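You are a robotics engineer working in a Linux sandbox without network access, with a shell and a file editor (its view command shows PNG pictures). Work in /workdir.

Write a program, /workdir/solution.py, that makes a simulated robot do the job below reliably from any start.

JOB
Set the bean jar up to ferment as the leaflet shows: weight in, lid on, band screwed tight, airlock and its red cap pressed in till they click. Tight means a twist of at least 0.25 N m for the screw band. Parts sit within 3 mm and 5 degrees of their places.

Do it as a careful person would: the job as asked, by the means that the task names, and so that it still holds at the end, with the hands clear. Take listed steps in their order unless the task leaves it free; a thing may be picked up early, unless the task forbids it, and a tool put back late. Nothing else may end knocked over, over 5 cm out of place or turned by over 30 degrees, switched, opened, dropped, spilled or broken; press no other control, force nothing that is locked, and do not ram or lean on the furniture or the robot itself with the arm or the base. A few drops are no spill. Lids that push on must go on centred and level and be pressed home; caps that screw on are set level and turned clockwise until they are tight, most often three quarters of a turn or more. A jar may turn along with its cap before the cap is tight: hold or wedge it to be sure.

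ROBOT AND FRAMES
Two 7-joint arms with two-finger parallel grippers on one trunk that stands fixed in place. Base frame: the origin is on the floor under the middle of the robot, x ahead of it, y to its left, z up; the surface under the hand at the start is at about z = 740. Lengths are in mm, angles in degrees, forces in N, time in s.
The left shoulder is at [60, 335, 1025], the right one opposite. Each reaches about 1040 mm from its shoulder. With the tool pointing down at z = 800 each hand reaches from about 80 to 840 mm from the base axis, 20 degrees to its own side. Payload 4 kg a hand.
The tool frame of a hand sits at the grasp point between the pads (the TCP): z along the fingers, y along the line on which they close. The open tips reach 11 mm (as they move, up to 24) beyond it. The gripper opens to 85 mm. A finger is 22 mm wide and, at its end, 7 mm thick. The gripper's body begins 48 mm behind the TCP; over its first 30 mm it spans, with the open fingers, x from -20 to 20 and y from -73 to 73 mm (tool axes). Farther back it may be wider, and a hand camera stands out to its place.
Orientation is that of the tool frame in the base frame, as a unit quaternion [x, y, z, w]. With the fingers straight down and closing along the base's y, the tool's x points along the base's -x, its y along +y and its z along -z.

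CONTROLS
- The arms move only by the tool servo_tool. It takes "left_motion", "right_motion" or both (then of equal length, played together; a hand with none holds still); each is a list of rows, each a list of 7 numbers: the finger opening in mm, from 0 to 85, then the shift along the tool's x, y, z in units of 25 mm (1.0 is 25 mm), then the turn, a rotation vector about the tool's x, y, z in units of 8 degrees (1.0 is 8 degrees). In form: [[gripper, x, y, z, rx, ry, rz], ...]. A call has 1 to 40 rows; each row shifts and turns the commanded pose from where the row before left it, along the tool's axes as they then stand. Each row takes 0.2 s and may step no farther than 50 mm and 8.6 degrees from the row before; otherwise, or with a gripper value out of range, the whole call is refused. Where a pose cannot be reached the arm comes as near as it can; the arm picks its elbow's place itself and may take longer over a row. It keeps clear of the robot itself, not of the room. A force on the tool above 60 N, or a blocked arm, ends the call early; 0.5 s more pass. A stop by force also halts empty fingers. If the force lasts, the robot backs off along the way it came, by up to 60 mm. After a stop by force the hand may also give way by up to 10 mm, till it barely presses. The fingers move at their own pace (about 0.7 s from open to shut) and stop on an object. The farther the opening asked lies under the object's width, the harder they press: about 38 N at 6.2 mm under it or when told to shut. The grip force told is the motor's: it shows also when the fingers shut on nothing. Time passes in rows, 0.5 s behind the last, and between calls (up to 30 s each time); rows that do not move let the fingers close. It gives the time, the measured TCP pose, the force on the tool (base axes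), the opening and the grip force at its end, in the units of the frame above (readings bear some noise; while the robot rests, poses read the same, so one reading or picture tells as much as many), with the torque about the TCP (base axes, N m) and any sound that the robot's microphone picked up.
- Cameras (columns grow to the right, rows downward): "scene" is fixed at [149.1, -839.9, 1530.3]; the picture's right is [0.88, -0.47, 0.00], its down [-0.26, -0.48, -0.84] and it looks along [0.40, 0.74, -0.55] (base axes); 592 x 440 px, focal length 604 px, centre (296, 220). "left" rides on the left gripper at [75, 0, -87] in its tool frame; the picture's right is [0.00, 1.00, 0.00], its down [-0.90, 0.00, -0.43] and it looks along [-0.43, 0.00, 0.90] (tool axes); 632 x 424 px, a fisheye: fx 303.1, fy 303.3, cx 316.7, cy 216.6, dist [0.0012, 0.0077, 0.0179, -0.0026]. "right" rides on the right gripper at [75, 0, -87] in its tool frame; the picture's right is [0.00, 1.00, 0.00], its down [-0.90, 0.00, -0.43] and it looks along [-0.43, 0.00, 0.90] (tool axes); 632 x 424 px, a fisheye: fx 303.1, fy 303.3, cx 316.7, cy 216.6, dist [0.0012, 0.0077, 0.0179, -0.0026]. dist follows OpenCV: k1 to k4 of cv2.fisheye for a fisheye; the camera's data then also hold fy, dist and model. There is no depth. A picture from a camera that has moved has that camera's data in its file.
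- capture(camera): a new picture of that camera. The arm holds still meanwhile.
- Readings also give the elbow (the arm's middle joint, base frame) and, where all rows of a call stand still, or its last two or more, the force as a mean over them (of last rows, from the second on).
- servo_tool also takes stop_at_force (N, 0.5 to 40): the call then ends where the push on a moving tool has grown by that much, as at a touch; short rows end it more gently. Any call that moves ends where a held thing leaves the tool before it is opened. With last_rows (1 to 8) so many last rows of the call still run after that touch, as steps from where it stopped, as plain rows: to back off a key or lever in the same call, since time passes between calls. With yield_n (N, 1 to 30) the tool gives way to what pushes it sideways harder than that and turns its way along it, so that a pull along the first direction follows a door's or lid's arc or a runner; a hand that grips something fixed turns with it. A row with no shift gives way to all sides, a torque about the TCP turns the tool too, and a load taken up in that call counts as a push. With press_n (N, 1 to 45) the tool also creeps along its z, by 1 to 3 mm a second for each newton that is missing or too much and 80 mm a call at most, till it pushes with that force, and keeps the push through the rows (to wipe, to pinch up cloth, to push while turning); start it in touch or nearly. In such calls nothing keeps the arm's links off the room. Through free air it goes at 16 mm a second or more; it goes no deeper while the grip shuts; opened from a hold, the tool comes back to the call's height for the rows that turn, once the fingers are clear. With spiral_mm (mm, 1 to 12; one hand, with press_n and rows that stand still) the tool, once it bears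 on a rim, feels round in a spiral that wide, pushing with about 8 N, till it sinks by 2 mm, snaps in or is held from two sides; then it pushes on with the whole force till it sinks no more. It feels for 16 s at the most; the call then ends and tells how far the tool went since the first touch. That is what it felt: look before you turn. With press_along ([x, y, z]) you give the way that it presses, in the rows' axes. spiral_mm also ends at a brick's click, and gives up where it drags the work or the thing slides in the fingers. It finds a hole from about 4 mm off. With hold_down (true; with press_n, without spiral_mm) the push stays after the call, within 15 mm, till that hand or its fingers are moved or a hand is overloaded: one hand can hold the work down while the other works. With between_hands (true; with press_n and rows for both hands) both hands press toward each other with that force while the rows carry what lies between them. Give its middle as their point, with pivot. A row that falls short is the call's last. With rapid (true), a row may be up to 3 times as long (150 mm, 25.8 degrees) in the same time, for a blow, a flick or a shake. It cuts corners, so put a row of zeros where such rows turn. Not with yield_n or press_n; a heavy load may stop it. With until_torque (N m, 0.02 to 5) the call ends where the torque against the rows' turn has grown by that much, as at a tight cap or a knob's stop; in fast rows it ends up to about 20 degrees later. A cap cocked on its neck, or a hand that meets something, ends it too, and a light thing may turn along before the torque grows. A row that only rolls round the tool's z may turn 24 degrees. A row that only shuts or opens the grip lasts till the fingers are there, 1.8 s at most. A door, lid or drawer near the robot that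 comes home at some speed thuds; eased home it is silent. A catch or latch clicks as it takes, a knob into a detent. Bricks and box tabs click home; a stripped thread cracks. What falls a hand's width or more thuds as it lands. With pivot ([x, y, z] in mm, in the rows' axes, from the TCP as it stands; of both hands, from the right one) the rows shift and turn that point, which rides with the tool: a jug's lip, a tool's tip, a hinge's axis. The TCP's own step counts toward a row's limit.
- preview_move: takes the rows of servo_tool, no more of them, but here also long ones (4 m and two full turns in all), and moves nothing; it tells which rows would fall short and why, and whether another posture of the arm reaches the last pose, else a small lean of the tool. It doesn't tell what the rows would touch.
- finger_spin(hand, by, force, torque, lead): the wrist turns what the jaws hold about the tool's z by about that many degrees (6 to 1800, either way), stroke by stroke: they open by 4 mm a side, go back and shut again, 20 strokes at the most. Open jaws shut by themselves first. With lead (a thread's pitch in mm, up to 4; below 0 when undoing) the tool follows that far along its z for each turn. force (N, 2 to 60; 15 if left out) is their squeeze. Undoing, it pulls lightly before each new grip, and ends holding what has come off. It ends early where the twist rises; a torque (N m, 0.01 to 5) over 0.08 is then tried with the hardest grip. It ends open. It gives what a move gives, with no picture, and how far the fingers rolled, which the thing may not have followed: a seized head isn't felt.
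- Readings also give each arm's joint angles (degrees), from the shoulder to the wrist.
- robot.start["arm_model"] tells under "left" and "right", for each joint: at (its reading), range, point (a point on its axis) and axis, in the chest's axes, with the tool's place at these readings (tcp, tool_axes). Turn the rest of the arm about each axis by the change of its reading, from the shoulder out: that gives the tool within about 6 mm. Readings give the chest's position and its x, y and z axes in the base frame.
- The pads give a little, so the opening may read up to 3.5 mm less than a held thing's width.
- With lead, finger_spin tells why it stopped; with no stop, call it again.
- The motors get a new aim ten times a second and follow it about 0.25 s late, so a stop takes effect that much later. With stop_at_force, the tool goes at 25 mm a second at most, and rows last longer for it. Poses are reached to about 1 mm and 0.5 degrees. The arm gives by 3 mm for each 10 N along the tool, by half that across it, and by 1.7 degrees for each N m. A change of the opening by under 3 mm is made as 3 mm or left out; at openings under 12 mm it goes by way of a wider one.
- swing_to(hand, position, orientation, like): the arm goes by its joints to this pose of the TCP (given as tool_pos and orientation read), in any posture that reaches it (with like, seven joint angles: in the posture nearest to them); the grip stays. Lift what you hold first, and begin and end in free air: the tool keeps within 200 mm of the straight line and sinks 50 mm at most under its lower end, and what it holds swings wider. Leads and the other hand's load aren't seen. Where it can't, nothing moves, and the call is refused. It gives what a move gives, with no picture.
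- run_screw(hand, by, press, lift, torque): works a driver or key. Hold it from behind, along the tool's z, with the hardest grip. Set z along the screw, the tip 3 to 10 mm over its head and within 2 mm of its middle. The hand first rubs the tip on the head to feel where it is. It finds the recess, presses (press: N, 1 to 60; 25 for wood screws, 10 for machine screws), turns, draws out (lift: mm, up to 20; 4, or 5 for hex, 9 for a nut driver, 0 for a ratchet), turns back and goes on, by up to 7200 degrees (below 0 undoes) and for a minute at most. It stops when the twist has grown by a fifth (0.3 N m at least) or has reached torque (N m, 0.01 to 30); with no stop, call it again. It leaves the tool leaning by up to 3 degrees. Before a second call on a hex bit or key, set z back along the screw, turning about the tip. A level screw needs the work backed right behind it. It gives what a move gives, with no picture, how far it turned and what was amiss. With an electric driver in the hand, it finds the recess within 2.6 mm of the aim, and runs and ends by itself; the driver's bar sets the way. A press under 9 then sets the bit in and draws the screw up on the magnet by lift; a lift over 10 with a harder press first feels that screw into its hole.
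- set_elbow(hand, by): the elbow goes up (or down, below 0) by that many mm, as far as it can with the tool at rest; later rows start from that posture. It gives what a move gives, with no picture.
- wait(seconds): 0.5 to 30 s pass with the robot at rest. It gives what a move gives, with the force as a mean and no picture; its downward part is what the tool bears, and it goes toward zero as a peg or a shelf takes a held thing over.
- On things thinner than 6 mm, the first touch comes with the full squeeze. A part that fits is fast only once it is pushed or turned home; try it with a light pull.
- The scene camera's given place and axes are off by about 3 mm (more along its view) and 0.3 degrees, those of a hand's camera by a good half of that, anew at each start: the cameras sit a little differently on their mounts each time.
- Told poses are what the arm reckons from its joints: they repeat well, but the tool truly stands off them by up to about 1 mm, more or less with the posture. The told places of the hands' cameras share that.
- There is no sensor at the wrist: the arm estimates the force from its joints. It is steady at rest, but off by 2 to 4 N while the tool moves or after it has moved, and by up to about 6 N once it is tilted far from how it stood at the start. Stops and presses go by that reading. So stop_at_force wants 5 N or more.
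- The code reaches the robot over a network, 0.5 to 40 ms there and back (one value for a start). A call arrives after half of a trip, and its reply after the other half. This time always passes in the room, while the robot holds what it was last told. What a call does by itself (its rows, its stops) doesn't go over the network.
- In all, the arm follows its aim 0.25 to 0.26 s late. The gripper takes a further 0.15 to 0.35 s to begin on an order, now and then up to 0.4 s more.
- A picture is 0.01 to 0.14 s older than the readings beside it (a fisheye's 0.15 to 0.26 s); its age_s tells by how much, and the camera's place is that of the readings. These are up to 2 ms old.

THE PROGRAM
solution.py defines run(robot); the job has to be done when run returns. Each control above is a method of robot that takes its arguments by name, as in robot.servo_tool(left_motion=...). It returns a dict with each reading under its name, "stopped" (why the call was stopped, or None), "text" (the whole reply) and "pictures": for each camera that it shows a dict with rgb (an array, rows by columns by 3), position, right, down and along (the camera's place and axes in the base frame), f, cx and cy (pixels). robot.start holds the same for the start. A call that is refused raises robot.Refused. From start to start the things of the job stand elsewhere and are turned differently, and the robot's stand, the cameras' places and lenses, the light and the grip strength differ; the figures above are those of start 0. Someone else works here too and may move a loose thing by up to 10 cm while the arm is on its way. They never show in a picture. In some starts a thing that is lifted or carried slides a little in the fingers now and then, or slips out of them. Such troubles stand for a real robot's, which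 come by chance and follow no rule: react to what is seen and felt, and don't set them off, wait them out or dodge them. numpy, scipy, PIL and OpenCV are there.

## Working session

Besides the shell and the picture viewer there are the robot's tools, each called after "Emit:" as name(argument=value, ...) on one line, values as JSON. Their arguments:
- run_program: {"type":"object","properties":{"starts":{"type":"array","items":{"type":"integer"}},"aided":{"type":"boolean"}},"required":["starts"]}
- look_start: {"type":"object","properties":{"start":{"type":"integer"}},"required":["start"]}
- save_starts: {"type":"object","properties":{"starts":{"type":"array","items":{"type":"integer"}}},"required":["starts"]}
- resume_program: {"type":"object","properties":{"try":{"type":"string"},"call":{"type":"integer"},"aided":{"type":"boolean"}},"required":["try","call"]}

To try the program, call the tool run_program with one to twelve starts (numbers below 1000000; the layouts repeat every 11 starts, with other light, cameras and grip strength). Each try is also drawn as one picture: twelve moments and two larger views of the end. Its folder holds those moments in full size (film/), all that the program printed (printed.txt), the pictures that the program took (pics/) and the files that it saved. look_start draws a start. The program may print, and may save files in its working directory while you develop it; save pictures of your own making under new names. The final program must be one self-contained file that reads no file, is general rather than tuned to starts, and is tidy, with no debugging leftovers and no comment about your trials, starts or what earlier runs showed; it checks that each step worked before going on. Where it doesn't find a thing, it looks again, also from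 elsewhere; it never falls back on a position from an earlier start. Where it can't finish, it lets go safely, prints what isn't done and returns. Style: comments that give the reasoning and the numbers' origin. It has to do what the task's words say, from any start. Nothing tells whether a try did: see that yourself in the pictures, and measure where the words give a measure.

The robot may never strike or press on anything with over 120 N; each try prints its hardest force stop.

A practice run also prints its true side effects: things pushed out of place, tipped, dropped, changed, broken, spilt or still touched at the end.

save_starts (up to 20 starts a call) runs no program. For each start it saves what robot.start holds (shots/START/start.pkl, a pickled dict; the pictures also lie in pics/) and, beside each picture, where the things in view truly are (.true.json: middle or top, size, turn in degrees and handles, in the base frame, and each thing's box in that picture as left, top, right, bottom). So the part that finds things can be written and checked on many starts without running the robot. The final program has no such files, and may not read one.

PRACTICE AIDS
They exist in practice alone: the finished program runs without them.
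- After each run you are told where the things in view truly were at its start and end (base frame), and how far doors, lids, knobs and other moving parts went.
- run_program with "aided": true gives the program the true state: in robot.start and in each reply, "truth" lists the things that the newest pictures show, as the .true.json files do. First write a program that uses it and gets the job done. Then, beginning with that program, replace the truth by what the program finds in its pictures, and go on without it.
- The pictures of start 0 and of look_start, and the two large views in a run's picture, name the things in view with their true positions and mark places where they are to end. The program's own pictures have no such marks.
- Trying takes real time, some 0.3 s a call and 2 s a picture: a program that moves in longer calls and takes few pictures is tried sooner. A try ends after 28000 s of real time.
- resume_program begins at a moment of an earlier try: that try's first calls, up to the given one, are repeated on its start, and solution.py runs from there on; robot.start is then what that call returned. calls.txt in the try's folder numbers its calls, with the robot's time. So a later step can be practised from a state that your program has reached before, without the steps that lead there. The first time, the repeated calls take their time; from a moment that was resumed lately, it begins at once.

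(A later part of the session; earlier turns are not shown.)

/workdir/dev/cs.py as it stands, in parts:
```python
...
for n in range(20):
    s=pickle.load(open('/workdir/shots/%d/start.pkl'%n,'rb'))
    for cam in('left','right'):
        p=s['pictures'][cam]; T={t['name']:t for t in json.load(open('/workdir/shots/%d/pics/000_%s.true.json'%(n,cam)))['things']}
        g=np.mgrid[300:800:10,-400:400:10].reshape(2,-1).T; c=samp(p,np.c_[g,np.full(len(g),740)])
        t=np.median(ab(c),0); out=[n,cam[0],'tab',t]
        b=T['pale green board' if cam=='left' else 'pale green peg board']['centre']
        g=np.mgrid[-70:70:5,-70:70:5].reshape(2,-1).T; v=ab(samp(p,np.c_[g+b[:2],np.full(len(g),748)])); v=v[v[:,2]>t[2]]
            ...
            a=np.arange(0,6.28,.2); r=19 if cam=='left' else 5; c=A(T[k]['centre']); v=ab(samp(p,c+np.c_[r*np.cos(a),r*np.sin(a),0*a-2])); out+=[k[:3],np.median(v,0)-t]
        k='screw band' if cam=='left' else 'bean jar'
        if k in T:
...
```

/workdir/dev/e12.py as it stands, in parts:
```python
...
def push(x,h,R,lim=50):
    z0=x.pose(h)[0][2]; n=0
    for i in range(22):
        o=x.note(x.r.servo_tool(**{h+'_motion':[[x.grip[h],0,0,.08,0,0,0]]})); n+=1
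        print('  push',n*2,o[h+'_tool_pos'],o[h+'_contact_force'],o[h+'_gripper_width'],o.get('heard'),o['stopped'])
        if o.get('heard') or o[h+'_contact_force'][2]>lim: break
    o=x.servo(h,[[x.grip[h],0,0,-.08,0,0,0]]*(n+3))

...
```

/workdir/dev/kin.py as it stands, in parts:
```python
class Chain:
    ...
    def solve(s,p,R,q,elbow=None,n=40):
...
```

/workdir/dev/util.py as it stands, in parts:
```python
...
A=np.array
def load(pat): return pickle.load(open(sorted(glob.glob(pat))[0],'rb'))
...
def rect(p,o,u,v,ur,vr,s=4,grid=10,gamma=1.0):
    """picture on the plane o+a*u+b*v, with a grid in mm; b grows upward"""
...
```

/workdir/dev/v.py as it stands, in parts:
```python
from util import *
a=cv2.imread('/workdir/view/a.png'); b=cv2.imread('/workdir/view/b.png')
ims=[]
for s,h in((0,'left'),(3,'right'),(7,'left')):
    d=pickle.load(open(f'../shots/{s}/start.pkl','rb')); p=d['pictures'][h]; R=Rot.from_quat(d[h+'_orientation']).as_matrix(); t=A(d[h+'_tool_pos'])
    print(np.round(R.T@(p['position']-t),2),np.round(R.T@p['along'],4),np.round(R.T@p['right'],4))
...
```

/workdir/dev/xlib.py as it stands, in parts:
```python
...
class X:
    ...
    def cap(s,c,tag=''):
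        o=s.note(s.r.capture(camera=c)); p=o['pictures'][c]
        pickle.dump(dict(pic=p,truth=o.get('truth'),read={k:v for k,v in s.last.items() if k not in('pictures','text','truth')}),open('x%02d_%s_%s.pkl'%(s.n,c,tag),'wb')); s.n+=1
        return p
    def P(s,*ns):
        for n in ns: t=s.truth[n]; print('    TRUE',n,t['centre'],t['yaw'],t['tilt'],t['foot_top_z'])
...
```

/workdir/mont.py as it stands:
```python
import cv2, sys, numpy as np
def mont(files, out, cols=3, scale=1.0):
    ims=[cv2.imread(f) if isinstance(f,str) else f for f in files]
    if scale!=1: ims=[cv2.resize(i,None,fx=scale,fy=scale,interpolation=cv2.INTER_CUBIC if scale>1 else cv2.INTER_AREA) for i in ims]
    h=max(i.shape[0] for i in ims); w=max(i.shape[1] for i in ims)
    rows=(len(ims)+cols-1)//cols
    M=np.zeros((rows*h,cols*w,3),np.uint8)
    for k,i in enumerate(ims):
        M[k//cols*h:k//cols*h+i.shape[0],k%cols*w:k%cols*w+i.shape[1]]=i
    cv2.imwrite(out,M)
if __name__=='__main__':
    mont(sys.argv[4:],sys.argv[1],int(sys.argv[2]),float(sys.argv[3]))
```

```bash
cd /workdir/dev; cat >> util.py <<'E'
import json
def truth0(n):
    T={}
    for cam in('scene','left','right'):
        for t in json.load(open('/workdir/shots/%d/pics/000_%s.true.json'%(n,cam)))['things']: T[t['name']]=t
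    return T
E
sed -i "s/T={t\['name'\].*/T=truth0(n)/; s/    b=T\['pale green board' if cam=='left' else 'pale green peg board'\]/    b=T.get('pale green board' if cam=='left' else 'pale green peg board',T['bean jar'])/; s/n<14/n<20/" cs.py; python3 cs.py; python3 -c "
from util import *
for n in range(11):
    T=truth0(n); print(n,[(k.split()[-1][:4],[int(v) for v in t['centre'][:2]],int(t['tilt']),int(t['foot_top_z'][0])) for k,t in T.items() if 'board' not in k])"
```

```text
0 l tab [ 0.21 -0.18  4.46] brd [-0.26  0.02  0.58] ven [-0.18  0.15  0.92] scr [-0.07 -0.22  0.59]
0 r tab [ 0.2  -0.15  4.51] brd [-0.26  0.01  0.45] air [-0.19  0.16  0.76] bea [-0.28 -0.19 -0.21]
1 l tab [ 0.19 -0.17  4.46] brd [-0.25  0.    0.59] ven [-0.17  0.14  0.94] scr [-0.17 -0.07  0.92]
1 r tab [ 0.23 -0.24  4.38] brd [-0.27  0.02  0.59] air [-0.21  0.18  0.84] bea [-0.27 -0.15 -0.29]
2 l tab [ 0.2  -0.16  4.55] brd [ 0.02 -0.05  0.02] ven [-0.18  0.14  0.96] scr [ 0.03 -0.34  0.19]
2 r tab [ 0.2  -0.18  4.53] brd [-0.13  0.    0.44] air [-0.2   0.17  0.73] bea [-0.29 -0.13 -0.32]
3 l tab [ 0.18 -0.15  4.41] brd [-0.11  0.03  0.29] ven [-0.16  0.13  0.92] scr [-0.02 -0.28  0.36]
3 r tab [ 0.22 -0.18  4.4 ] brd [-0.26  0.01  0.55] air [-0.19  0.16  0.82] bea [-0.14  0.17  0.08]
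4 l tab [ 0.18 -0.17  4.44] brd [-0.1  -0.01  0.24] ven [-0.15  0.13  0.91] scr [ 0.04 -0.32  0.2 ]
4 r tab [ 0.21 -0.19  4.54] brd [-0.14  0.13  0.05] air [-0.19  0.16  0.78] bea [-0.1   0.06 -1.32]
5 l tab [ 0.21 -0.15  4.43] brd [-0.15  0.14  0.07] ven [-0.18  0.14  0.97] scr [ 0.02 -0.34  0.34]
5 r tab [ 0.21 -0.16  4.54] brd [-0.26  0.01  0.5 ] air [-0.19  0.15  0.71] bea [-0.13  0.14 -0.09]
6 l tab [ 0.18 -0.17  4.45] brd [-0.11 -0.    0.15] ven [-0.15  0.14  0.86] scr [ 0.04 -0.37 -0.03]
6 r tab [ 0.18 -0.14  4.63] brd [-0.09 -0.01  0.17] air [-0.18  0.16  0.79] bea [-0.27 -0.12 -0.34]
7 l tab [ 0.17 -0.19  4.55] brd [-0.25  0.    0.49] ven [-0.17  0.15  0.88] scr [ 0.03 -0.35  0.09]
7 r tab [ 0.22 -0.25  4.36] brd [ 0.01 -0.01  0.05] air [-0.16  0.18  0.76] bea [-0.11  0.05 -1.54]
8 l tab [ 0.16 -0.12  4.62] brd [-0.09 -0.01  0.33] ven [-0.15  0.13  0.86] scr [-0.1  -0.13  0.81]
8 r tab [ 0.19 -0.18  4.57] brd [-0.11 -0.    0.37] air [-0.19  0.17  0.81] bea [-0.29 -0.13 -0.39]
9 l tab [ 0.15 -0.12  4.58] brd [-0.25  0.02  0.5 ] ven [-0.14  0.12  0.85] scr [ 0.02 -0.35  0.16]
9 r tab [ 0.16 -0.14  4.68] brd [-0.24 -0.    0.29] air [-0.16  0.14  0.65] bea [-0.13  0.15 -0.12]
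10 l tab [ 0.16 -0.15  4.62] brd [-0.25  0.02  0.62] ven [-0.16  0.15  0.93] scr [ 0.02 -0.33  0.27]
10 r tab [ 0.2  -0.18  4.5 ] brd [-0.26  0.03  0.56] air [-0.19  0.17  0.77] bea [-0.26 -0.13 -0.32]
11 l tab [ 0.15 -0.14  4.52] brd [-0.23  0.01  0.46] ven [-0.13  0.11  0.68] scr [-0.05 -0.26  0.55]
11 r tab [ 0.17 -0.16  4.67] brd [-0.25  0.02  0.52] air [-0.18  0.17  0.75] bea [-0.27 -0.15 -0.26]
12 l tab [ 0.27 -0.2   4.45] brd [-0.25  0.    0.53] ven [-0.18  0.14  0.92] scr [-0.25  0.17  1.07]
12 r tab [ 0.27 -0.22  4.39] brd [-0.28  0.02  0.6 ] air [-0.21  0.18  0.83] bea [-0.26 -0.11 -0.46]
13 l tab [ 0.22 -0.17  4.56] brd [-0.15  0.15  0.09] ven [-0.22  0.15  0.98] scr [ 0.01 -0.29  0.23]
13 r tab [ 0.2  -0.18  4.56] brd [-0.26  0.01  0.58] air [-0.2   0.17  0.8 ] bea [-0.14  0.05 -1.2 ]
14 l tab [ 0.18 -0.17  4.37] brd [-0.24  0.01  0.53] ven [-0.16  0.13  0.89] scr [-0.   -0.31  0.41]
14 r tab [ 0.2  -0.16  4.75] brd [-0.25 -0.    0.27] air [-0.19  0.16  0.72] bea [-0.1   0.06 -1.35]
15 l tab [ 0.16 -0.15  4.45] brd [-0.24  0.    0.52] ven [-0.15  0.13  0.9 ] scr [ 0.02 -0.31  0.17]
15 r tab [ 0.23 -0.22  4.38] brd [-0.26  0.01  0.45] air [-0.19  0.16  0.71] bea [-0.25 -0.13 -0.52]
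16 l tab [ 0.22 -0.2   4.48] brd [-0.16  0.15  0.1 ] ven [-0.18  0.16  0.97] scr [ 0.   -0.28  0.26]
16 r tab [ 0.22 -0.23  4.4 ] brd [-0.13 -0.    0.16] air [-0.16  0.19  0.84] bea [-0.28 -0.12 -0.27]
17 l tab [ 0.19 -0.18  4.64] brd [-0.24  0.01  0.52] ven [-0.17  0.15  0.82] scr [ 0.05 -0.36  0.01]
17 r tab [ 0.2  -0.2   4.58] brd [-0.25  0.02  0.48] air [-0.2   0.19  0.68] bea [-0.15  0.11 -0.24]
18 l tab [ 0.23 -0.22  4.41] brd [-0.14  0.02  0.43] ven [-0.19  0.17  0.92] scr [ 0.02 -0.32  0.2 ]
18 r tab [ 0.23 -0.24  4.48] brd [-0.15  0.04  0.05] air [-0.19  0.19  0.79] bea [-0.12  0.1  -1.21]
19 l tab [ 0.21 -0.19  4.45] brd [-0.25  0.01  0.57] ven [-0.15  0.14  0.92] scr [-0.07 -0.21  0.64]
19 r tab [ 0.15 -0.15  4.47] brd [-0.25  0.    0.44] air [-0.17  0.16  0.73] bea [-0.11  0.12 -1.31]
0 [('jar', [660, -24], 0, 740), ('weig', [619, 216], 0, 748), ('lid', [674, 282], 0, 748), ('band', [584, 119], 13, 739), ('airl', [653, -143], 90, 748), ('cap', [732, -229], 0, 748)]
1 [('jar', [657, -65], 0, 740), ('weig', [725, 83], 0, 748), ('lid', [785, 192], 0, 748), ('band', [577, 122], 15, 737), ('airl', [648, -342], 91, 744), ('cap', [740, -255], 0, 748)]
2 [('jar', [729, -91], 0, 740), ('weig', [770, 90], 0, 748), ('lid', [627, 19], 13, 739), ('band', [669, 142], 0, 748), ('airl', [743, -195], 90, 748), ('cap', [708, -350], 0, 748)]
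3 [('jar', [675, -85], 0, 740), ('weig', [702, 56], 0, 748), ('lid', [761, 174], 0, 748), ('band', [581, 15], 11, 740), ('airl', [677, -331], 90, 748), ('cap', [600, -197], 0, 748)]
4 [('jar', [661, -13], 0, 740), ('weig', [766, 251], 0, 748), ('lid', [582, 176], 0, 748), ('band', [727, 125], 0, 748), ('airl', [710, -279], 90, 748), ('cap', [793, -138], 15, 740)]
5 [('jar', [710, -114], 0, 740), ('weig', [864, 28], 20, 738), ('lid', [710, 179], 0, 748), ('band', [682, 24], 0, 748), ('airl', [711, -376], 90, 748), ('cap', [781, -325], 0, 748)]
6 [('jar', [660, -59], 0, 740), ('weig', [616, 89], 0, 748), ('lid', [758, 255], 0, 748), ('band', [604, 188], 0, 748), ('airl', [646, -342], 90, 744), ('cap', [607, -228], 0, 748)]
7 [('jar', [711, 39], 0, 740), ('weig', [845, 106], 18, 737), ('lid', [707, 261], 0, 748), ('band', [655, 170], 0, 748), ('airl', [706, -254], 90, 748), ('cap', [625, -151], 17, 739)]
8 [('jar', [677, -80], 0, 740), ('weig', [707, 84], 0, 748), ('lid', [785, 209], 0, 748), ('band', [583, 75], 12, 737), ('airl', [651, -363], 90, 744), ('cap', [713, -303], 0, 748)]
9 [('jar', [690, -15], 0, 740), ('weig', [704, 149], 0, 748), ('lid', [732, 269], 0, 748), ('band', [604, 129], 0, 748), ('airl', [575, -249], 90, 748), ('cap', [662, -168], 0, 748)]
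10 [('jar', [723, -169], 0, 740), ('weig', [623, 40], 17, 739), ('lid', [740, 145], 0, 748), ('band', [765, -12], 0, 748), ('airl', [716, -359], 90, 748), ('cap', [695, -267], 0, 748)]
```

```bash
cd /workdir/dev; ls ../runs/013*/*.pkl | xargs -n1 basename | tr '\n' ' '; rm -f ../view/a.png; python3 - <<'E'
from util import *
ims=[]
for f in sorted(glob.glob('/workdir/runs/013*/x*right_[sad]*.pkl')):
    d=pickle.load(open(f,'rb')); im=np.ascontiguousarray(d['pic']['rgb'][...,::-1])
    im=cv2.resize(im[60:270,186:446],None,fx=2,fy=2,interpolation=cv2.INTER_CUBIC); cv2.putText(im,f.split('/')[-1][:-4],(5,15),0,.5,(0,255,255),1); ims.append(im)
mont([ims[i] for i in (0,2,3,4,7,8,10,11)],'/workdir/view/a.png',3,1.0)
E
```

```text
x00_scene_.pkl x01_right_hold.pkl x02_scene_.pkl x03_left_over.pkl x04_right_side.pkl x05_left_own.pkl x06_right_side.pkl x07_right_side.pkl x08_right_after.pkl x09_left_over.pkl x10_right_side.pkl x11_left_own.pkl x12_right_side.pkl x13_right_side.pkl x14_right_after.pkl x15_left_over.pkl x16_right_side.pkl x17_left_own.pkl x18_right_side.pkl x19_right_side.pkl x20_left_done.pkl x21_right_done.pkl 
```

View /workdir/view/a.png

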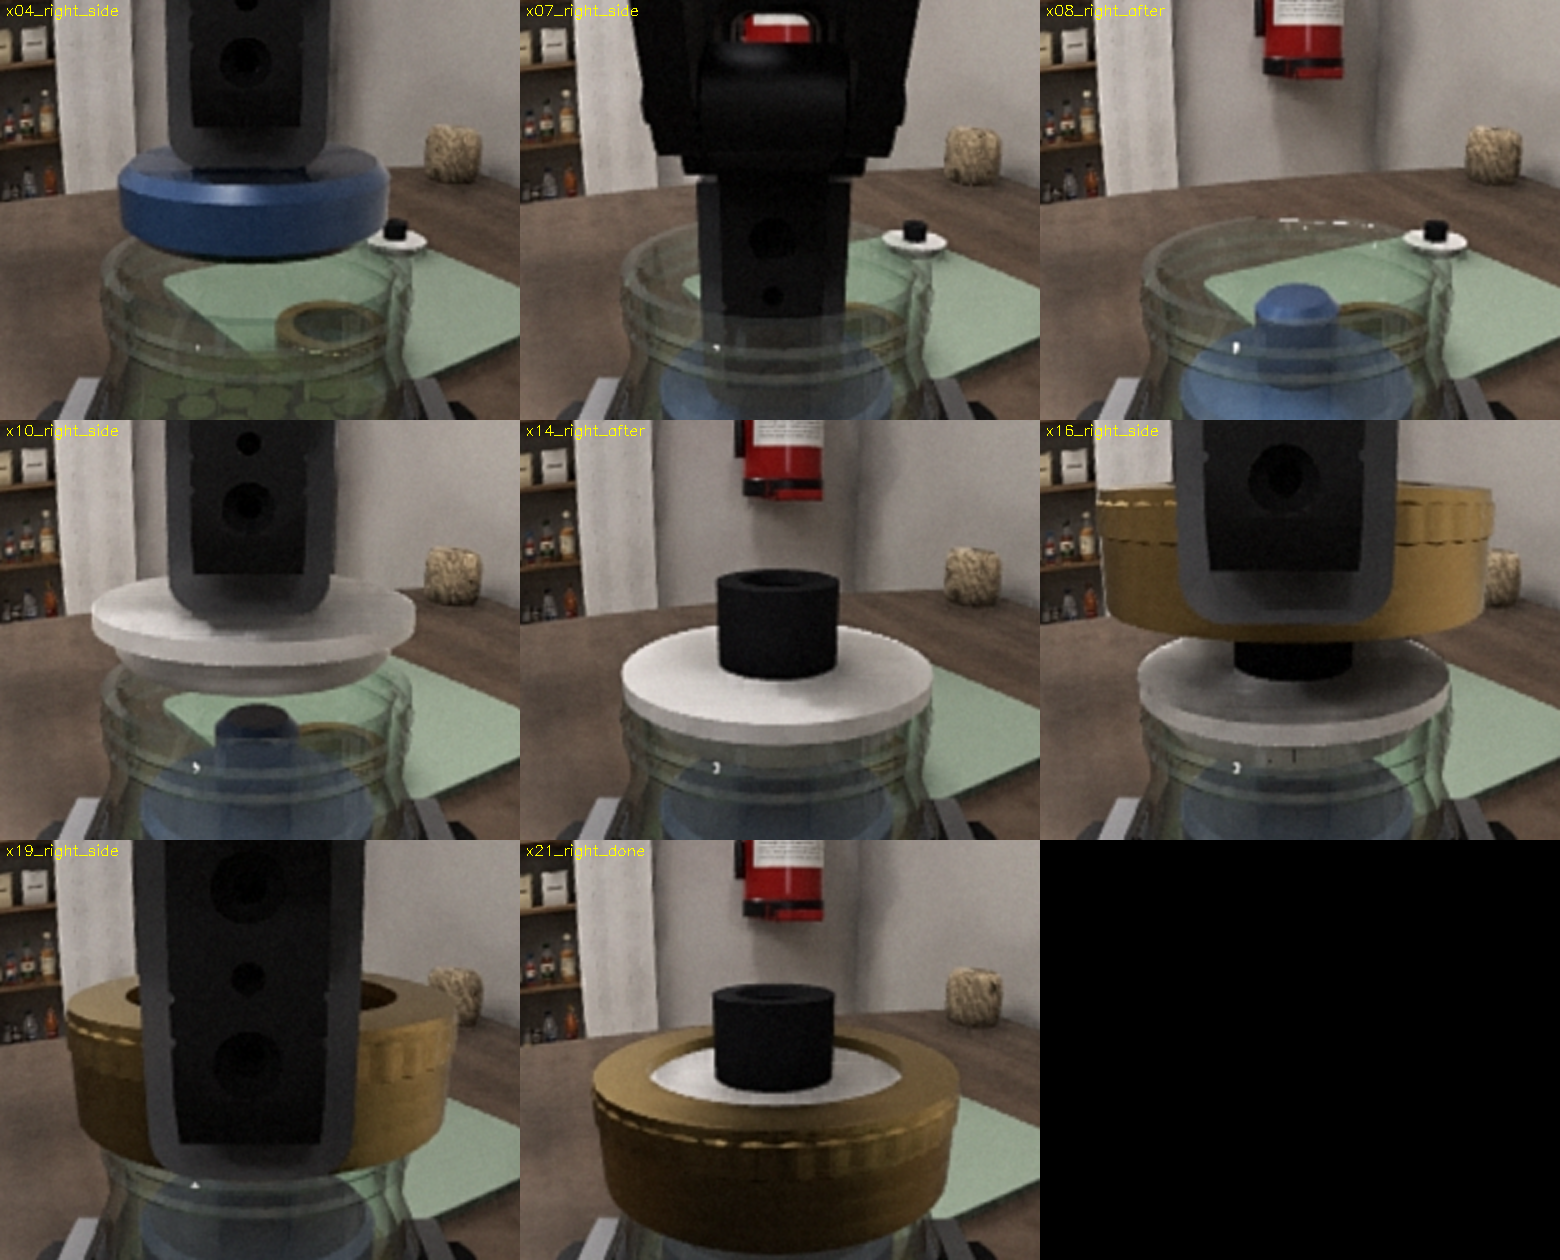

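```bash
cd /workdir/dev; rm -f ../view/a.png; python3 - <<'E'
from util import *
def side(f,c,ur,vr,s=9,en=False):
    d=load(f); p=d['pic']; c=A([c[0],c[1],0.]); v=(c-p['position'])*[1,1,0]; v/=np.linalg.norm(v); u=A([v[1],-v[0],0])
    im=rect(p,c,u,[0,0,1],ur,vr,s,5,0.7)
    return im
ims=[side('/workdir/runs/013*/x01*',(500.3,-39),(-36,36),(825,890)),side('/workdir/runs/013*/x04*',(500.6,-39),(-36,36),(855,920)),side('/workdir/runs/013*/x10*',(500,-39.6),(-36,36),(855,920))]
d=load('/workdir/runs/013*/x01*'); im=d['pic']['rgb'][140:424,186:446].astype(np.float32)
L=np.log(im+10); g=np.sqrt((cv2.Sobel(L,-1,1,0)**2+cv2.Sobel(L,-1,0,1)**2).sum(-1)); g=np.clip(g*200,0,255).astype(np.uint8)
ims.append(cv2.resize(cv2.cvtColor(g,cv2.COLOR_GRAY2BGR),None,fx=2.06,fy=2.06,interpolation=cv2.INTER_CUBIC))
mont(ims,'/workdir/view/a.png',2,1.0)
E
```

```text
(no output)
```

View /workdir/view/a.png

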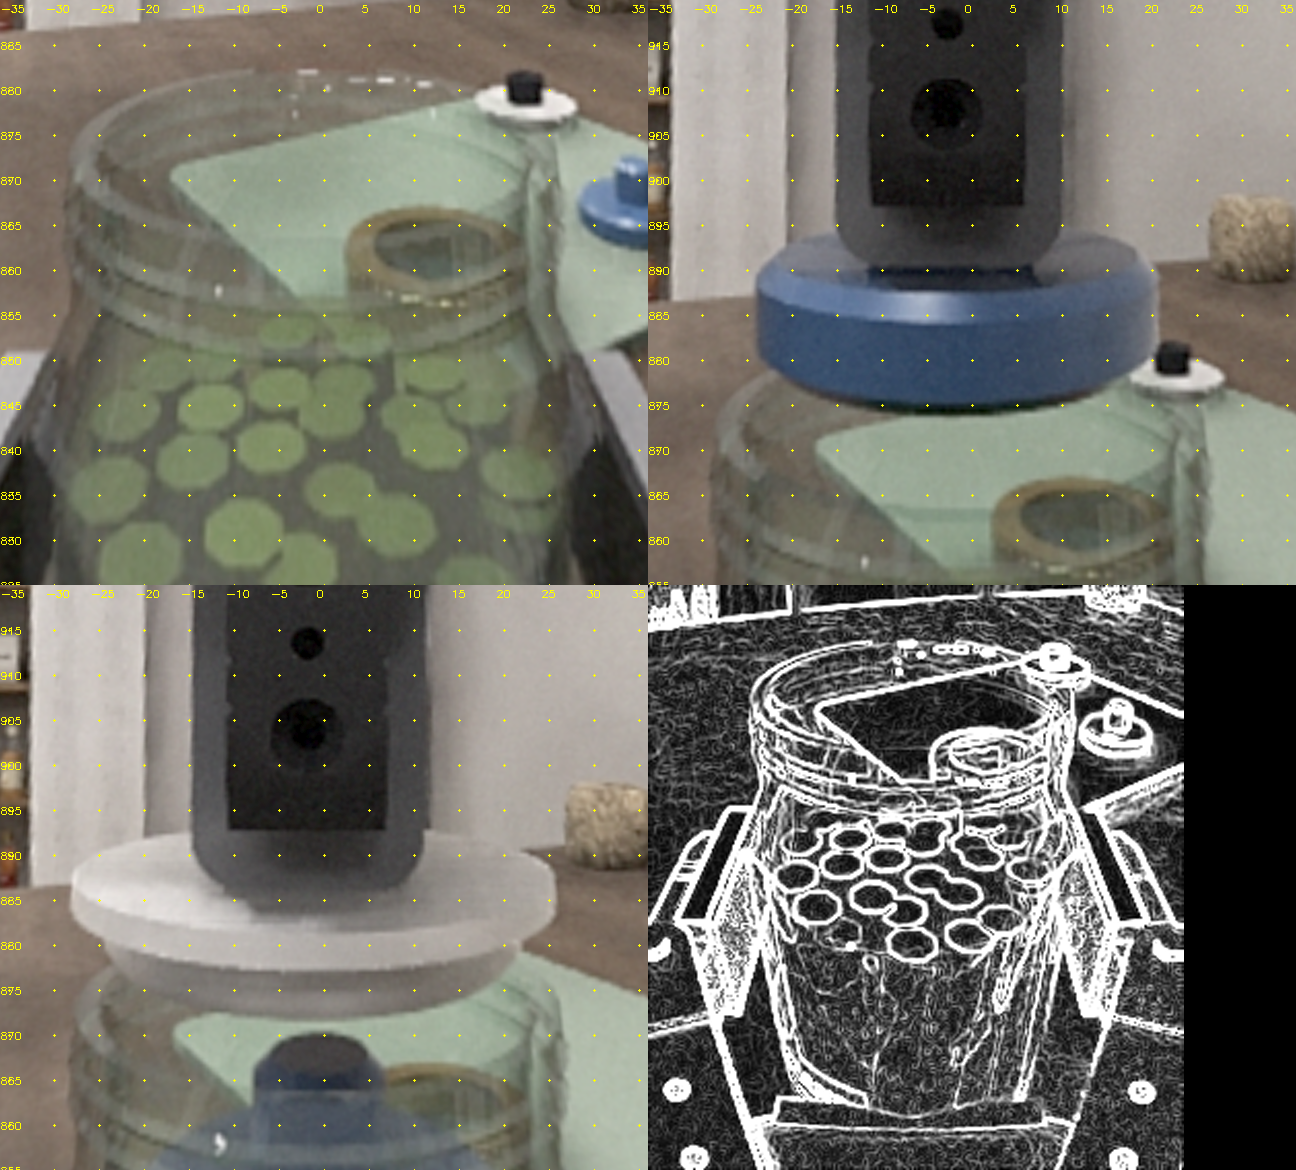

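```bash
cd /workdir; cat > src/a_base.py <<'E'
"""Sets a jar of beans up to ferment: weight, lid, screw band, airlock, red cap.

Lengths are in mm, angles in degrees, forces in N; places are in the base frame.
"""
from collections import namedtuple

import cv2
import numpy as np
from scipy.ndimage import gaussian_filter1d, uniform_filter1d
from scipy.spatial.transform import Rotation

TABLE = 740.0            # height of the table top
BOARD = TABLE + 8        # top of the two boards that the parts lie on
UP = np.array([0.0, 0.0, 1.0])
FLAT = np.array([1.0, 1.0, 0.0])

# A round thing's place: its middle and its axis, from its foot to its top.
Pose = namedtuple("Pose", "centre axis")


class Trouble(Exception):
    """A step did not work out; the message says how."""


# ---------------------------------------------------------------- geometry

def vec(*values):
    return np.array(values, float)


def norm(v):
    return float(np.linalg.norm(v))


def unit(v):
    return v / (np.linalg.norm(v, axis=-1, keepdims=True) + 1e-12)


def angle(a, b):
    return float(np.degrees(np.arccos(np.clip(unit(a) @ unit(b), -1, 1))))


def heading(azimuth):
    return vec(np.cos(np.radians(azimuth)), np.sin(np.radians(azimuth)), 0)


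def azimuth_of(v):
    return float(np.degrees(np.arctan2(v[1], v[0])))


def turn(axis, degrees):
    return Rotation.from_rotvec(unit(axis) * np.radians(degrees)).as_matrix()


def turn_onto(a, b):
    """The smallest rotation that takes direction a to direction b."""
    return turn(np.cross(a, b), angle(a, b))


def frame_of(axis):
    """A right-handed frame (in columns) whose z is the given axis."""
    x = unit(np.cross(np.eye(3)[np.argmin(np.abs(axis))], axis))
    return np.column_stack([x, np.cross(axis, x), axis])


def tool_frame(camera_side, lean=0.0, toward=0.0):
    """Fingers down with the camera (the tool's x) on the side of one azimuth,
    then leaned so that the fingers point toward another."""
    x = heading(camera_side)
    return turn(heading(toward - 90), lean) @ np.column_stack([x, np.cross(-UP, x), -UP])


def ramp(x, zero, one):
    return np.clip((x - zero) / (one - zero), 0, 1)


# ---------------------------------------------------------------- the hand

def tip_reach(opening):
    """How far the finger tips reach past the TCP: 11 open and 24 shut, on the
    arc of the 57 mm links that carry them."""
    return -32.85 + np.sqrt(57.15 ** 2 - (opening / 2 - 5.85) ** 2)


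def hand_boxes(opening):
    """The hand as boxes (low corner, high corner) in the tool frame, camera last."""
    y, z = opening / 2, tip_reach(opening)
    finger = [(11, y, y + 7.5, z - 38, z),                    # pad
              (7.5, y + 7, y + 13, z - 40, z - 6),            # its backing
              (20, y + 1, y + 30, -75, z - 38),               # knuckle
              (14, y + 20, min(73, y + 56), -90, z - 45)]     # outer link
    boxes = []
    for half, inner, outer, back, front in finger:
        boxes += [[(-half, inner, back), (half, outer, front)],
                  [(-half, -outer, back), (half, -inner, front)]]
    boxes += [[(-20, -45, -70), (20, 45, -58)],               # palm
              [(-38, -45, -170), (38, 45, -68)],              # body
              [(-57, -20, -120), (-30, 20, -80)],             # cable block
              [(-46, -46, -340), (46, 46, -150)],             # wrist
              [(30, -46, -170), (83, 46, -133)],              # housing behind the camera
              [(35, -16, -114), (99, 16, -79)]]               # camera
    return np.array(boxes, float)


def box_points(boxes):
    """Points spread over the boxes, 12 mm apart at most."""
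    grids = [np.meshgrid(*[np.linspace(a, b, int((b - a) / 12) + 2) for a, b in zip(*box)])
             for box in boxes]
    return np.vstack([np.stack(grid, -1).reshape(-1, 3) for grid in grids])


# ---------------------------------------------------------------- the things

class Shape:
    """A solid of revolution. Its outline lists (radius, height) anticlockwise from
    the foot. Above dark_from it is black; colour None stands for clear glass."""

    def __init__(self, name, colour, outline, dark_from=np.inf):
        self.name, self.colour = name, colour
        self.corners = np.array(outline, float)
        self.radius, self.height = self.corners.max(0)
        self.corners[:, 1] -= self.height / 2
        self.dark_from = dark_from - self.height / 2
        self.faces = np.roll(self.corners, -1, 0) - self.corners
        self.normals = unit(self.faces[:, ::-1] * [1, -1])
        self.dark = self.corners[:, 1] + self.faces[:, 1] / 2 > self.dark_from
        # The section, in 0.1 mm cells, is shrunk a little: a ray that only
        # grazes the surface must count as free.
        cells = np.round((self.corners + [0, self.height / 2 + 1]) * 10).astype(np.int32)
        section = np.zeros((int(self.height * 10) + 21, int(self.radius * 10) + 11), np.uint8)
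        self.section = cv2.erode(cv2.fillPoly(section, [cells], 1), np.ones((7, 7))) > 0
        rings = [(i, a) for i, (r, _) in enumerate(self.corners) if r > 0
                 for a in np.linspace(0, 2 * np.pi, max(16, int(r * 2.5)), endpoint=False)]
        self.ring, self.ring_angle = (np.array(column) for column in zip(*rings))
        walls = [(i, t) for i, face in enumerate(self.faces) if face[1] > 0.9
                 for t in np.linspace(0, 1, 2 * int(norm(face) / 2.5 + 1) + 1)[1::2]]
        self.wall, self.wall_part = (np.array(column) for column in zip(*walls))

    @staticmethod
    def spin(flat, angles):
        return np.column_stack([flat[:, 0] * np.cos(angles), flat[:, 0] * np.sin(angles), flat[:, 1]])

    def inside(self, points):
        r = (np.hypot(points[..., 0], points[..., 1]) * 10).astype(int)
        h = ((points[..., 2] + self.height / 2 + 1) * 10).astype(int)
        rows, columns = self.section.shape
        return self.section[np.clip(h, 0, rows - 1), np.minimum(r, columns - 1)]

    def edges(self, eye):
        """The edges seen from eye, all in the shape's own frame: points, directions
        across the edge (away from its face), whether that face is black, and
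        whether the other side has another colour."""
        # Rings, where two faces meet.
        i, a = self.ring, self.ring_angle
        points = self.spin(self.corners[i], a)
        after, before = (np.sum(self.spin(self.normals[j], a) * (eye - points), 1) > 0
                         for j in (i, i - 1))
        into_face = self.spin(np.where(after[:, None], self.faces[i], -self.faces[i - 1]), a)
        across = unit(np.cross(np.column_stack([-np.sin(a), np.cos(a), 0 * a]), eye - points))
        across *= -np.sign(np.sum(across * into_face, 1))[:, None]
        keep = after | before
        found = [(points[keep], across[keep], self.dark[np.where(after, i, i - 1)][keep],
                  (after & before)[keep], (self.dark[i] != self.dark[i - 1])[keep])]
        # Flanks, where the line of sight grazes a wall.
        flat = self.corners[self.wall] + self.faces[self.wall] * self.wall_part[:, None]
        normal = self.normals[self.wall]
        cos = (flat[:, 0] - normal[:, 1] * (eye[2] - flat[:, 1]) / normal[:, 0]) / (norm(eye[:2]) + 1e-9)
        keep = np.abs(cos) < 1
        no = np.zeros(keep.sum(), bool)
        for side in (1, -1):
            a = np.arctan2(eye[1], eye[0]) + side * np.arccos(cos[keep])
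            found.append((self.spin(flat[keep], a), self.spin(normal[keep], a),
                          self.dark[self.wall][keep], no, no))
        points, across, dark, crease, two_tone = (np.concatenate(column) for column in zip(*found))
        steps = np.arange(1, np.hypot(2 * self.radius, self.height), 1.5)[:, None]
        toward_eye = unit(eye - points)[:, None] * steps
        seen = ~self.inside(points[:, None] + toward_eye).any(1)
        behind = (points + 0.7 * across)[:, None] - toward_eye
        hit = self.inside(behind)
        hit_dark = behind[np.arange(len(points)), hit.argmax(1), 2] > self.dark_from + 0.1
        contrast = np.where(crease, two_tone, ~hit.any(1) | (hit_dark != dark))
        return points[seen], across[seen], dark[seen], contrast[seen]

    def cloud(self, pose):
        """Points on the surface, 4 mm apart, for keeping the hand clear of it."""
        flat = np.vstack([corner + face * t for corner, face in zip(self.corners, self.faces)
                          for t in np.arange(0, 1, 4 / norm(face))])
        angles = np.linspace(0, 2 * np.pi, int(self.radius * 1.5), endpoint=False)
        points = self.spin(np.repeat(flat, len(angles), 0), np.tile(angles, len(flat)))
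        return pose.centre + points @ frame_of(pose.axis).T


# The outlines were measured in close side views of the parts.
WEIGHT = Shape("weight", "blue", [(0, 0), (20.5, 0), (22, 1.5), (22, 8), (20, 10), (7, 10),
                                  (7, 24), (5, 26), (0, 26)])
LID = Shape("lid", "pale", [(5.5, 0), (20, 0), (23, 6), (26, 6), (26, 9), (10, 9), (10, 23),
                            (5.5, 23)], dark_from=9)
BAND = Shape("screw band", "gold", [(28, 0), (30, 0), (30.5, 17), (29.5, 18), (21, 18), (21, 16),
                                    (28, 16)])
AIRLOCK = Shape("airlock", "pale", [(0, 0), (4.5, 0), (4.5, 17.5), (8, 17.5), (8, 30.5), (16, 38.5),
                                    (16, 93), (14, 93), (14, 40), (0, 40)])
CAP = Shape("red cap", "red", [(17, 0), (19, 0), (19, 14), (18, 15), (0, 15), (0, 13), (17, 13)])
BEANS = Shape("jar", "green", [(0, 0), (29, 0), (29, 100), (0, 100)])
JAR = Shape("jar", None, [(0, 0), (31, 0), (31, 108), (26, 118), (26, 135), (23.5, 135),
                          (23.5, 100), (0, 100)])
PEG = Shape("peg", "dark", [(0, 0), (11, 0), (11, 20), (0, 20)])
E
cat > src/b_see.py <<'E'


# ---------------------------------------------------------------- pictures

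class View:
    """A hand camera's picture. hands holds (position, rotation, opening) of each
    hand at that moment, the camera's own first."""

    def __init__(self, picture, hands, mount_error, cast):
        self.picture, self.hands = picture, hands
        self.axes = np.array([picture[key] for key in ("right", "down", "along")], float)
        self.eye = np.array(picture["position"], float) + hands[0][1] @ mount_error
        self.rgb = cv2.GaussianBlur(picture["rgb"].astype(np.float32), (0, 0), 0.6)
        self.cast = self.table_colour() if cast is None else cast
        self.colours = self.classify()

    def project(self, points):
        x, y, z = np.moveaxis((points - self.eye) @ self.axes.T, -1, 0)
        r = np.hypot(x, y) + 1e-9
        t = np.minimum(np.arctan2(r, z), 1.4)
        p = self.picture
        scale = t * np.polyval([*p["dist"][::-1], 1], t * t) / r
        return np.stack([p["cx"] + p["f"] * scale * x, p["cy"] + p["fy"] * scale * y], -1)

    def read(self, image, points):
        """The image's values at a two-dimensional array of points."""
        return cv2.remap(image, self.project(points).astype(np.float32), None, cv2.INTER_LINEAR)

    def sees(self, points, margin=1.5):
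        """Which points lie in the picture and not behind a hand."""
        pixels = self.project(points)
        rows, columns = self.rgb.shape[:2]
        # The lens leaves the corners black from 63 degrees off its axis on.
        seen = ((pixels > 4) & (pixels < [columns - 5, rows - 5])).all(-1)
        seen &= unit(points - self.eye) @ self.axes[2] > 0.5
        for i, (position, rotation, opening) in enumerate(self.hands):
            eye = (self.eye - position) @ rotation
            slope = 1 / ((points[seen] - self.eye) @ rotation + 1e-9)
            free = np.ones(len(slope), bool)
            for low, high in hand_boxes(opening)[:None if i else -1]:
                a, b = (low - margin - eye) * slope, (high + margin - eye) * slope
                enter, leave = np.minimum(a, b).max(1), np.maximum(a, b).min(1)
                free &= (enter > np.minimum(leave, 1)) | (leave < 0)
            seen[seen] = free
        return seen

    def table_colour(self):
        """The logarithm of the table's median colour, which gives the camera's cast."""
        x, y = np.mgrid[300:800:15, -400:400:15]
        points = np.stack([x, y, np.full(x.shape, TABLE)], -1)
        return np.log(np.median(self.read(self.rgb, points)[self.sees(points)], 0) + 4)

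    def classify(self):
        """How much each pixel looks like each material, from 0 to 1. The bounds lie
        between the materials' measured colours, all taken relative to the table:
        (red, blue) is (-0.25, 0) for a board, (-0.18, 0.15) for white and grey,
        (0, -0.35) for the band, (-0.3, -0.15) and darker for the beans."""
        log = np.log(self.rgb + 4) - self.cast.astype(np.float32)
        red, blue, light = log[..., 0] - log[..., 1], log[..., 2] - log[..., 1], log.mean(-1)
        dark = ramp(light, -0.6, -1.0)
        colours = {
            "dark": dark,
            "blue": ramp(blue - red, 0.5, 0.75),
            "red": ramp(red, 0.3, 0.55),
            "green": ramp(red, -0.12, -0.2) * ramp(blue, 0.05, -0.05) * ramp(light, 0.3, 0.05),
            "board": ramp(red, -0.14, -0.2) * ramp(np.abs(blue), 0.11, 0.07) * ramp(light, -0.1, 0.1),
            "pale": (ramp(blue, 0.05, 0.11) * ramp(red, -0.06, -0.12) * ramp(blue - red, 0.6, 0.45)
                     * ramp(light, -0.4, 0.1)),
            "gold": (np.maximum(ramp(blue, -0.12, -0.25), ramp(self.rgb[..., 1], 215, 235))
                     * ramp(red, -0.3, -0.2) * ramp(red, 0.5, 0.3)),
        }
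        return {name: image.astype(np.float32) for name, image in colours.items()}


# ---------------------------------------------------------------- fitting a shape

STEP = 0.5                                  # pixels between samples across an edge
OFFSETS = np.arange(-48, 49) * STEP


def edge_strength(view, points, across):
    """Along a line across each edge point: how strong an edge lies at each offset
    (0 to 1), the gradient itself, the lines, and the size of a pixel there."""
    pixel = np.linalg.norm(points - view.eye, axis=1) / view.picture["f"]
    lines = points[:, None] + (across * pixel[:, None])[:, None] * OFFSETS[:, None]
    rgb = view.read(view.rgb, lines)
    gradient = np.linalg.norm(gaussian_filter1d(rgb, 1.4, axis=1, order=1), axis=2) / STEP
    relative = gradient / (rgb.mean(2) + 25)
    return relative / (relative + 0.06), gradient, lines, pixel


def peak_offsets(score, gradient, width):
    """For each line the best edge within width pixels: its offset and score."""
    peak = np.zeros(score.shape, bool)
    peak[:, 1:-1] = (gradient[:, 1:-1] > gradient[:, :-2]) & (gradient[:, 1:-1] >= gradient[:, 2:])
    score = score * peak * (np.abs(OFFSETS) <= width)
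    best = np.clip((score * np.exp(-(OFFSETS / width) ** 2)).argmax(1), 1, len(OFFSETS) - 2)
    rows = np.arange(len(best))
    a, b, c = (gradient[rows, best + k] for k in (-1, 0, 1))
    vertex = np.clip(0.5 * (a - c) / np.minimum(a - 2 * b + c, -1e-6), -1, 1)
    return OFFSETS[best] + STEP * vertex, score[rows, best]


Evidence = namedtuple("Evidence", "score step gradient motion contrast view")


def evidence(shape, pose, views):
    """What the views show across the edges that the shape would have at this pose.
    motion tells by how many pixels each edge moves for a shift (3 numbers, mm)
    and a tilt (2 numbers, radians, toward the x and y of the shape's frame)."""
    frame = frame_of(pose.axis)
    found = []
    for number, view in enumerate(views):
        points, across, dark, contrast = shape.edges((view.eye - pose.centre) @ frame)
        arms, across = points @ frame.T, across @ frame.T
        seen = view.sees(pose.centre + arms)
        if seen.sum() < 10:
            continue
        arms, across, dark, contrast = arms[seen], across[seen], dark[seen], contrast[seen]
        score, gradient, lines, pixel = edge_strength(view, pose.centre + arms, across)
        step = np.zeros_like(score)
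        if shape.colour:
            # A true edge has the part's colour just inside it and, where it is
            # an outline, not just outside.
            own = np.where(dark[:, None], view.read(view.colours["dark"], lines),
                           view.read(view.colours[shape.colour], lines))
            near, wide = uniform_filter1d(own, 5, axis=1), uniform_filter1d(own, 12, axis=1)
            score = score * (0.2 + 0.8 * np.roll(near, 5, 1))
            score *= np.where(contrast[:, None], 1 - 0.8 * np.roll(near, -5, 1), 0.4)
            step = (np.roll(wide, 6, 1) - np.roll(wide, -6, 1)) * contrast[:, None]
            step[:, :6] = step[:, -6:] = 0
        twist = np.cross(arms, across)
        motion = np.column_stack([across, twist @ frame[:, 1], -twist @ frame[:, 0]]) / pixel[:, None]
        found.append((score, step, gradient, motion, contrast, np.full(len(score), number)))
    return Evidence(*(np.concatenate(column) for column in zip(*found))) if found else None


def moved(pose, change):
    return Pose(pose.centre + change[:3], unit(pose.axis + frame_of(pose.axis)[:, :2] @ change[3:]))


Fit = namedtuple("Fit", "centre axis support")


def fit(shape, guess, views, shift, tilt, axes=np.eye(3)):
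    """The pose near guess at which the shape's edges match the views. shift (mm) and
    tilt (degrees) are how far off the guess may be along each of the axes (columns).
    support is the share of the outline that is found, in the worst of the views."""
    spread = (axes * np.square(shift)) @ axes.T
    sway = (axes * np.square(np.radians(tilt))) @ axes.T
    random = np.random.default_rng(0)
    pose, covariance = Pose(guess.centre, guess.axis), None

    def belief(pose):
        """The guess as covariance and mean of a change to this pose."""
        sideways = frame_of(pose.axis)[:, :2]
        matrix = np.zeros((5, 5))
        matrix[:3, :3], matrix[3:, 3:] = spread, sideways.T @ sway @ sideways
        return matrix, np.r_[guess.centre - pose.centre, guess.axis @ sideways]

    # Coarse to fine: try many poses against blurred edges and close in on the best,
    # since the nearest edge is often a shadow's or the background's.
    for blur in (3, 2.5, 2, 1.5, 1, 0.7):
        seen = evidence(shape, pose, views)
        if seen is None:
            return Fit(*pose, 0.0)
        prior, mean = belief(pose)
        if covariance is None:
            covariance = prior
        table = gaussian_filter1d(seen.score, blur / STEP, axis=1) * np.sqrt(blur) + 0.5 * seen.step
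        table[:, [0, -1]] = 0
        changes = random.multivariate_normal(np.zeros(5), covariance, 1500)
        cells = np.clip(np.rint((changes @ seen.motion.T - OFFSETS[0]) / STEP), 0, len(OFFSETS) - 1)
        total = table[np.arange(len(table)), cells.astype(int)].sum(1) / max(seen.contrast.sum(), 20)
        total -= 0.004 * np.sum((changes - mean) @ np.linalg.inv(prior) * (changes - mean), 1)
        best = changes[np.argsort(total)[-30:]]
        before = frame_of(pose.axis)[:, :2]
        pose = moved(pose, best.mean(0))
        carry = np.eye(5)
        carry[3:, 3:] = frame_of(pose.axis)[:, :2].T @ before
        covariance = carry @ (1.5 * np.cov(best.T) + 0.1 * covariance) @ carry.T
    # Then least squares on the edges' exact places. Neighbouring points err alike,
    # so eight of them count as one measurement of half a pixel.
    for width in (3, 2.5, 2, 2):
        seen = evidence(shape, pose, views)
        if seen is None:
            return Fit(*pose, 0.0)
        offset, score = peak_offsets(seen.score, seen.gradient, width)
        prior, mean = belief(pose)
        stiffness, change = np.linalg.inv(prior), np.zeros(5)
        for _ in range(4):
            weight = score / (1 + ((offset - seen.motion @ change) / 0.7) ** 2) / (8 * 0.5 ** 2)
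            weighted = seen.motion.T * weight
            change = np.linalg.solve(weighted @ seen.motion + stiffness, weighted @ offset + stiffness @ mean)
        pose = moved(pose, change)
    match = (np.abs(offset - seen.motion @ change) < 1.2) & (score > 0.15)
    shares = [match[seen.contrast & (seen.view == k)].sum() / max(20, np.sum(seen.contrast & (seen.view == k)))
              for k in range(len(views))]
    return Fit(*pose, float(min(shares)))
E
cat > dev/lab.py <<'E'
import sys; sys.path.insert(0,'/workdir/dev')
from util import *
for f in sorted(glob.glob('/workdir/src/[a-c]_*.py')): exec(compile(open(f).read(),f,'exec'))
np.set_printoptions(precision=2,suppress=True,linewidth=200)
def hands_of(r,cam): return [(A(r[h+'_tool_pos'],float),Rot.from_quat(r[h+'_orientation']).as_matrix(),r[h+'_gripper_width']) for h in (cam,'left' if cam=='right' else 'right')]
_st={}
def start(n):
    if n not in _st: _st[n]=pickle.load(open('/workdir/shots/%d/start.pkl'%n,'rb'))
    return _st[n]
def sview(n,cam,err=np.zeros(3)): s=start(n); return View(s['pictures'][cam],hands_of(s,cam),err,None)
def oview(pat,n=9,err=np.zeros(3)):
    f=sorted(glob.glob('/workdir/runs/'+pat+'*'))[0]; d=pickle.load(open(f,'rb')); cam=f.split('/')[-1].split('_')[1]
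    v=View(d['pic'],hands_of(d['read'],cam),err,sview(n,cam).cast); v.truth={t['name']:t for t in d['truth'] or []}; return v
def draw(v,items,size=None,z=3,label=''):
    im=np.ascontiguousarray(v.picture['rgb'][...,::-1]); sh,po=items[0]
    c=v.project(po.centre); size=size or 75
    x0,y0=int(c[0]-size),int(c[1]-size)
    im=cv2.warpAffine(im,np.float32([[z,0,-z*x0],[0,z,-z*y0]]),(int(2*size*z),int(2*size*z)),flags=cv2.INTER_CUBIC)
    for sh,po in items:
        F=frame_of(po.axis); p,ac,dk,ct=sh.edges((v.eye-po.centre)@F); P=po.centre+p@F.T; ok=v.sees(P)
        for q,k in zip((v.project(P[ok])-[x0,y0])*z,ct[ok]): cv2.circle(im,(int(round(q[0])),int(round(q[1]))),1,(0,255,255) if k else (255,0,255),-1)
    cv2.putText(im,label,(4,14),0,.45,(0,255,0),1)
    return im
E
cat > dev/t1.py <<'E'
from lab import *
import time
ims=[]
for pat,sh,name in [('013*/x03',WEIGHT,'pickle weight'),('013*/x09',LID,'vented lid'),('013*/x15',BAND,'screw band'),('015*/x03',CAP,'airlock cap'),('013*/x04',WEIGHT,'pickle weight'),('013*/x10',LID,'vented lid'),('013*/x16',BAND,'screw band'),('013*/x14',LID,'vented lid'),('013*/x21',BAND,'screw band'),('014*/x04',AIRLOCK,'airlock'),('013*/x01',JAR,'bean jar'),('015*/x05',CAP,'airlock cap')]:
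    v=oview(pat); c=A(v.truth[name]['centre'],float); t=time.time()
    f=fit(sh,Pose(c+[2,-2,1],unit(A([.05,.1,1])) if sh is not JAR else UP),[v],[4,4,3],[10,10,10] if sh is not JAR else [.3]*3)
    print(pat,name,f.centre-c,f.axis,round(f.support,2),round(time.time()-t,2))
    ims.append(draw(v,[(sh,f)],size=100 if sh is not JAR else 200,z=2 if sh is not JAR else 1,label=pat))
mont(ims,'/workdir/view/a.png',4,1)
E
cd dev; rm -f ../view/a.png; python3 t1.py
```

```text
013*/x03 pickle weight [0.41 3.77 4.9 ] [ 0.03 -0.    1.  ] 0.77 0.06
013*/x09 vented lid [1.38 4.23 3.93] [-0.  0.  1.] 0.96 0.05
013*/x15 screw band [0.41 3.55 3.22] [ 0.01 -0.    1.  ] 0.81 0.08
015*/x03 airlock cap [ 1.59  1.51 -0.  ] [-0.01 -0.03  1.  ] 1.0 0.04
013*/x04 pickle weight [-1.55  2.6   0.39] [0.01 0.02 1.  ] 0.62 0.04
013*/x10 vented lid [-0.69  1.93  0.39] [0.06 0.14 0.99] 0.49 0.04
013*/x16 screw band [-1.66  1.15  0.46] [-0.    0.02  1.  ] 0.93 0.04
013*/x14 vented lid [-0.42  1.63 -0.82] [-0.   -0.01  1.  ] 0.79 0.06
013*/x21 screw band [-0.27  0.85  0.4 ] [-0.   -0.01  1.  ] 0.79 0.07
014*/x04 airlock [-0.06  3.2  -1.58] [0.01 0.01 1.  ] 0.82 0.05
013*/x01 bean jar [-0.75  0.67 -0.34] [ 0. -0.  1.] 0.71 0.07
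015*/x05 airlock cap [ 0.19  1.06 -1.14] [-0.01 -0.01  1.  ] 0.98 0.04
```

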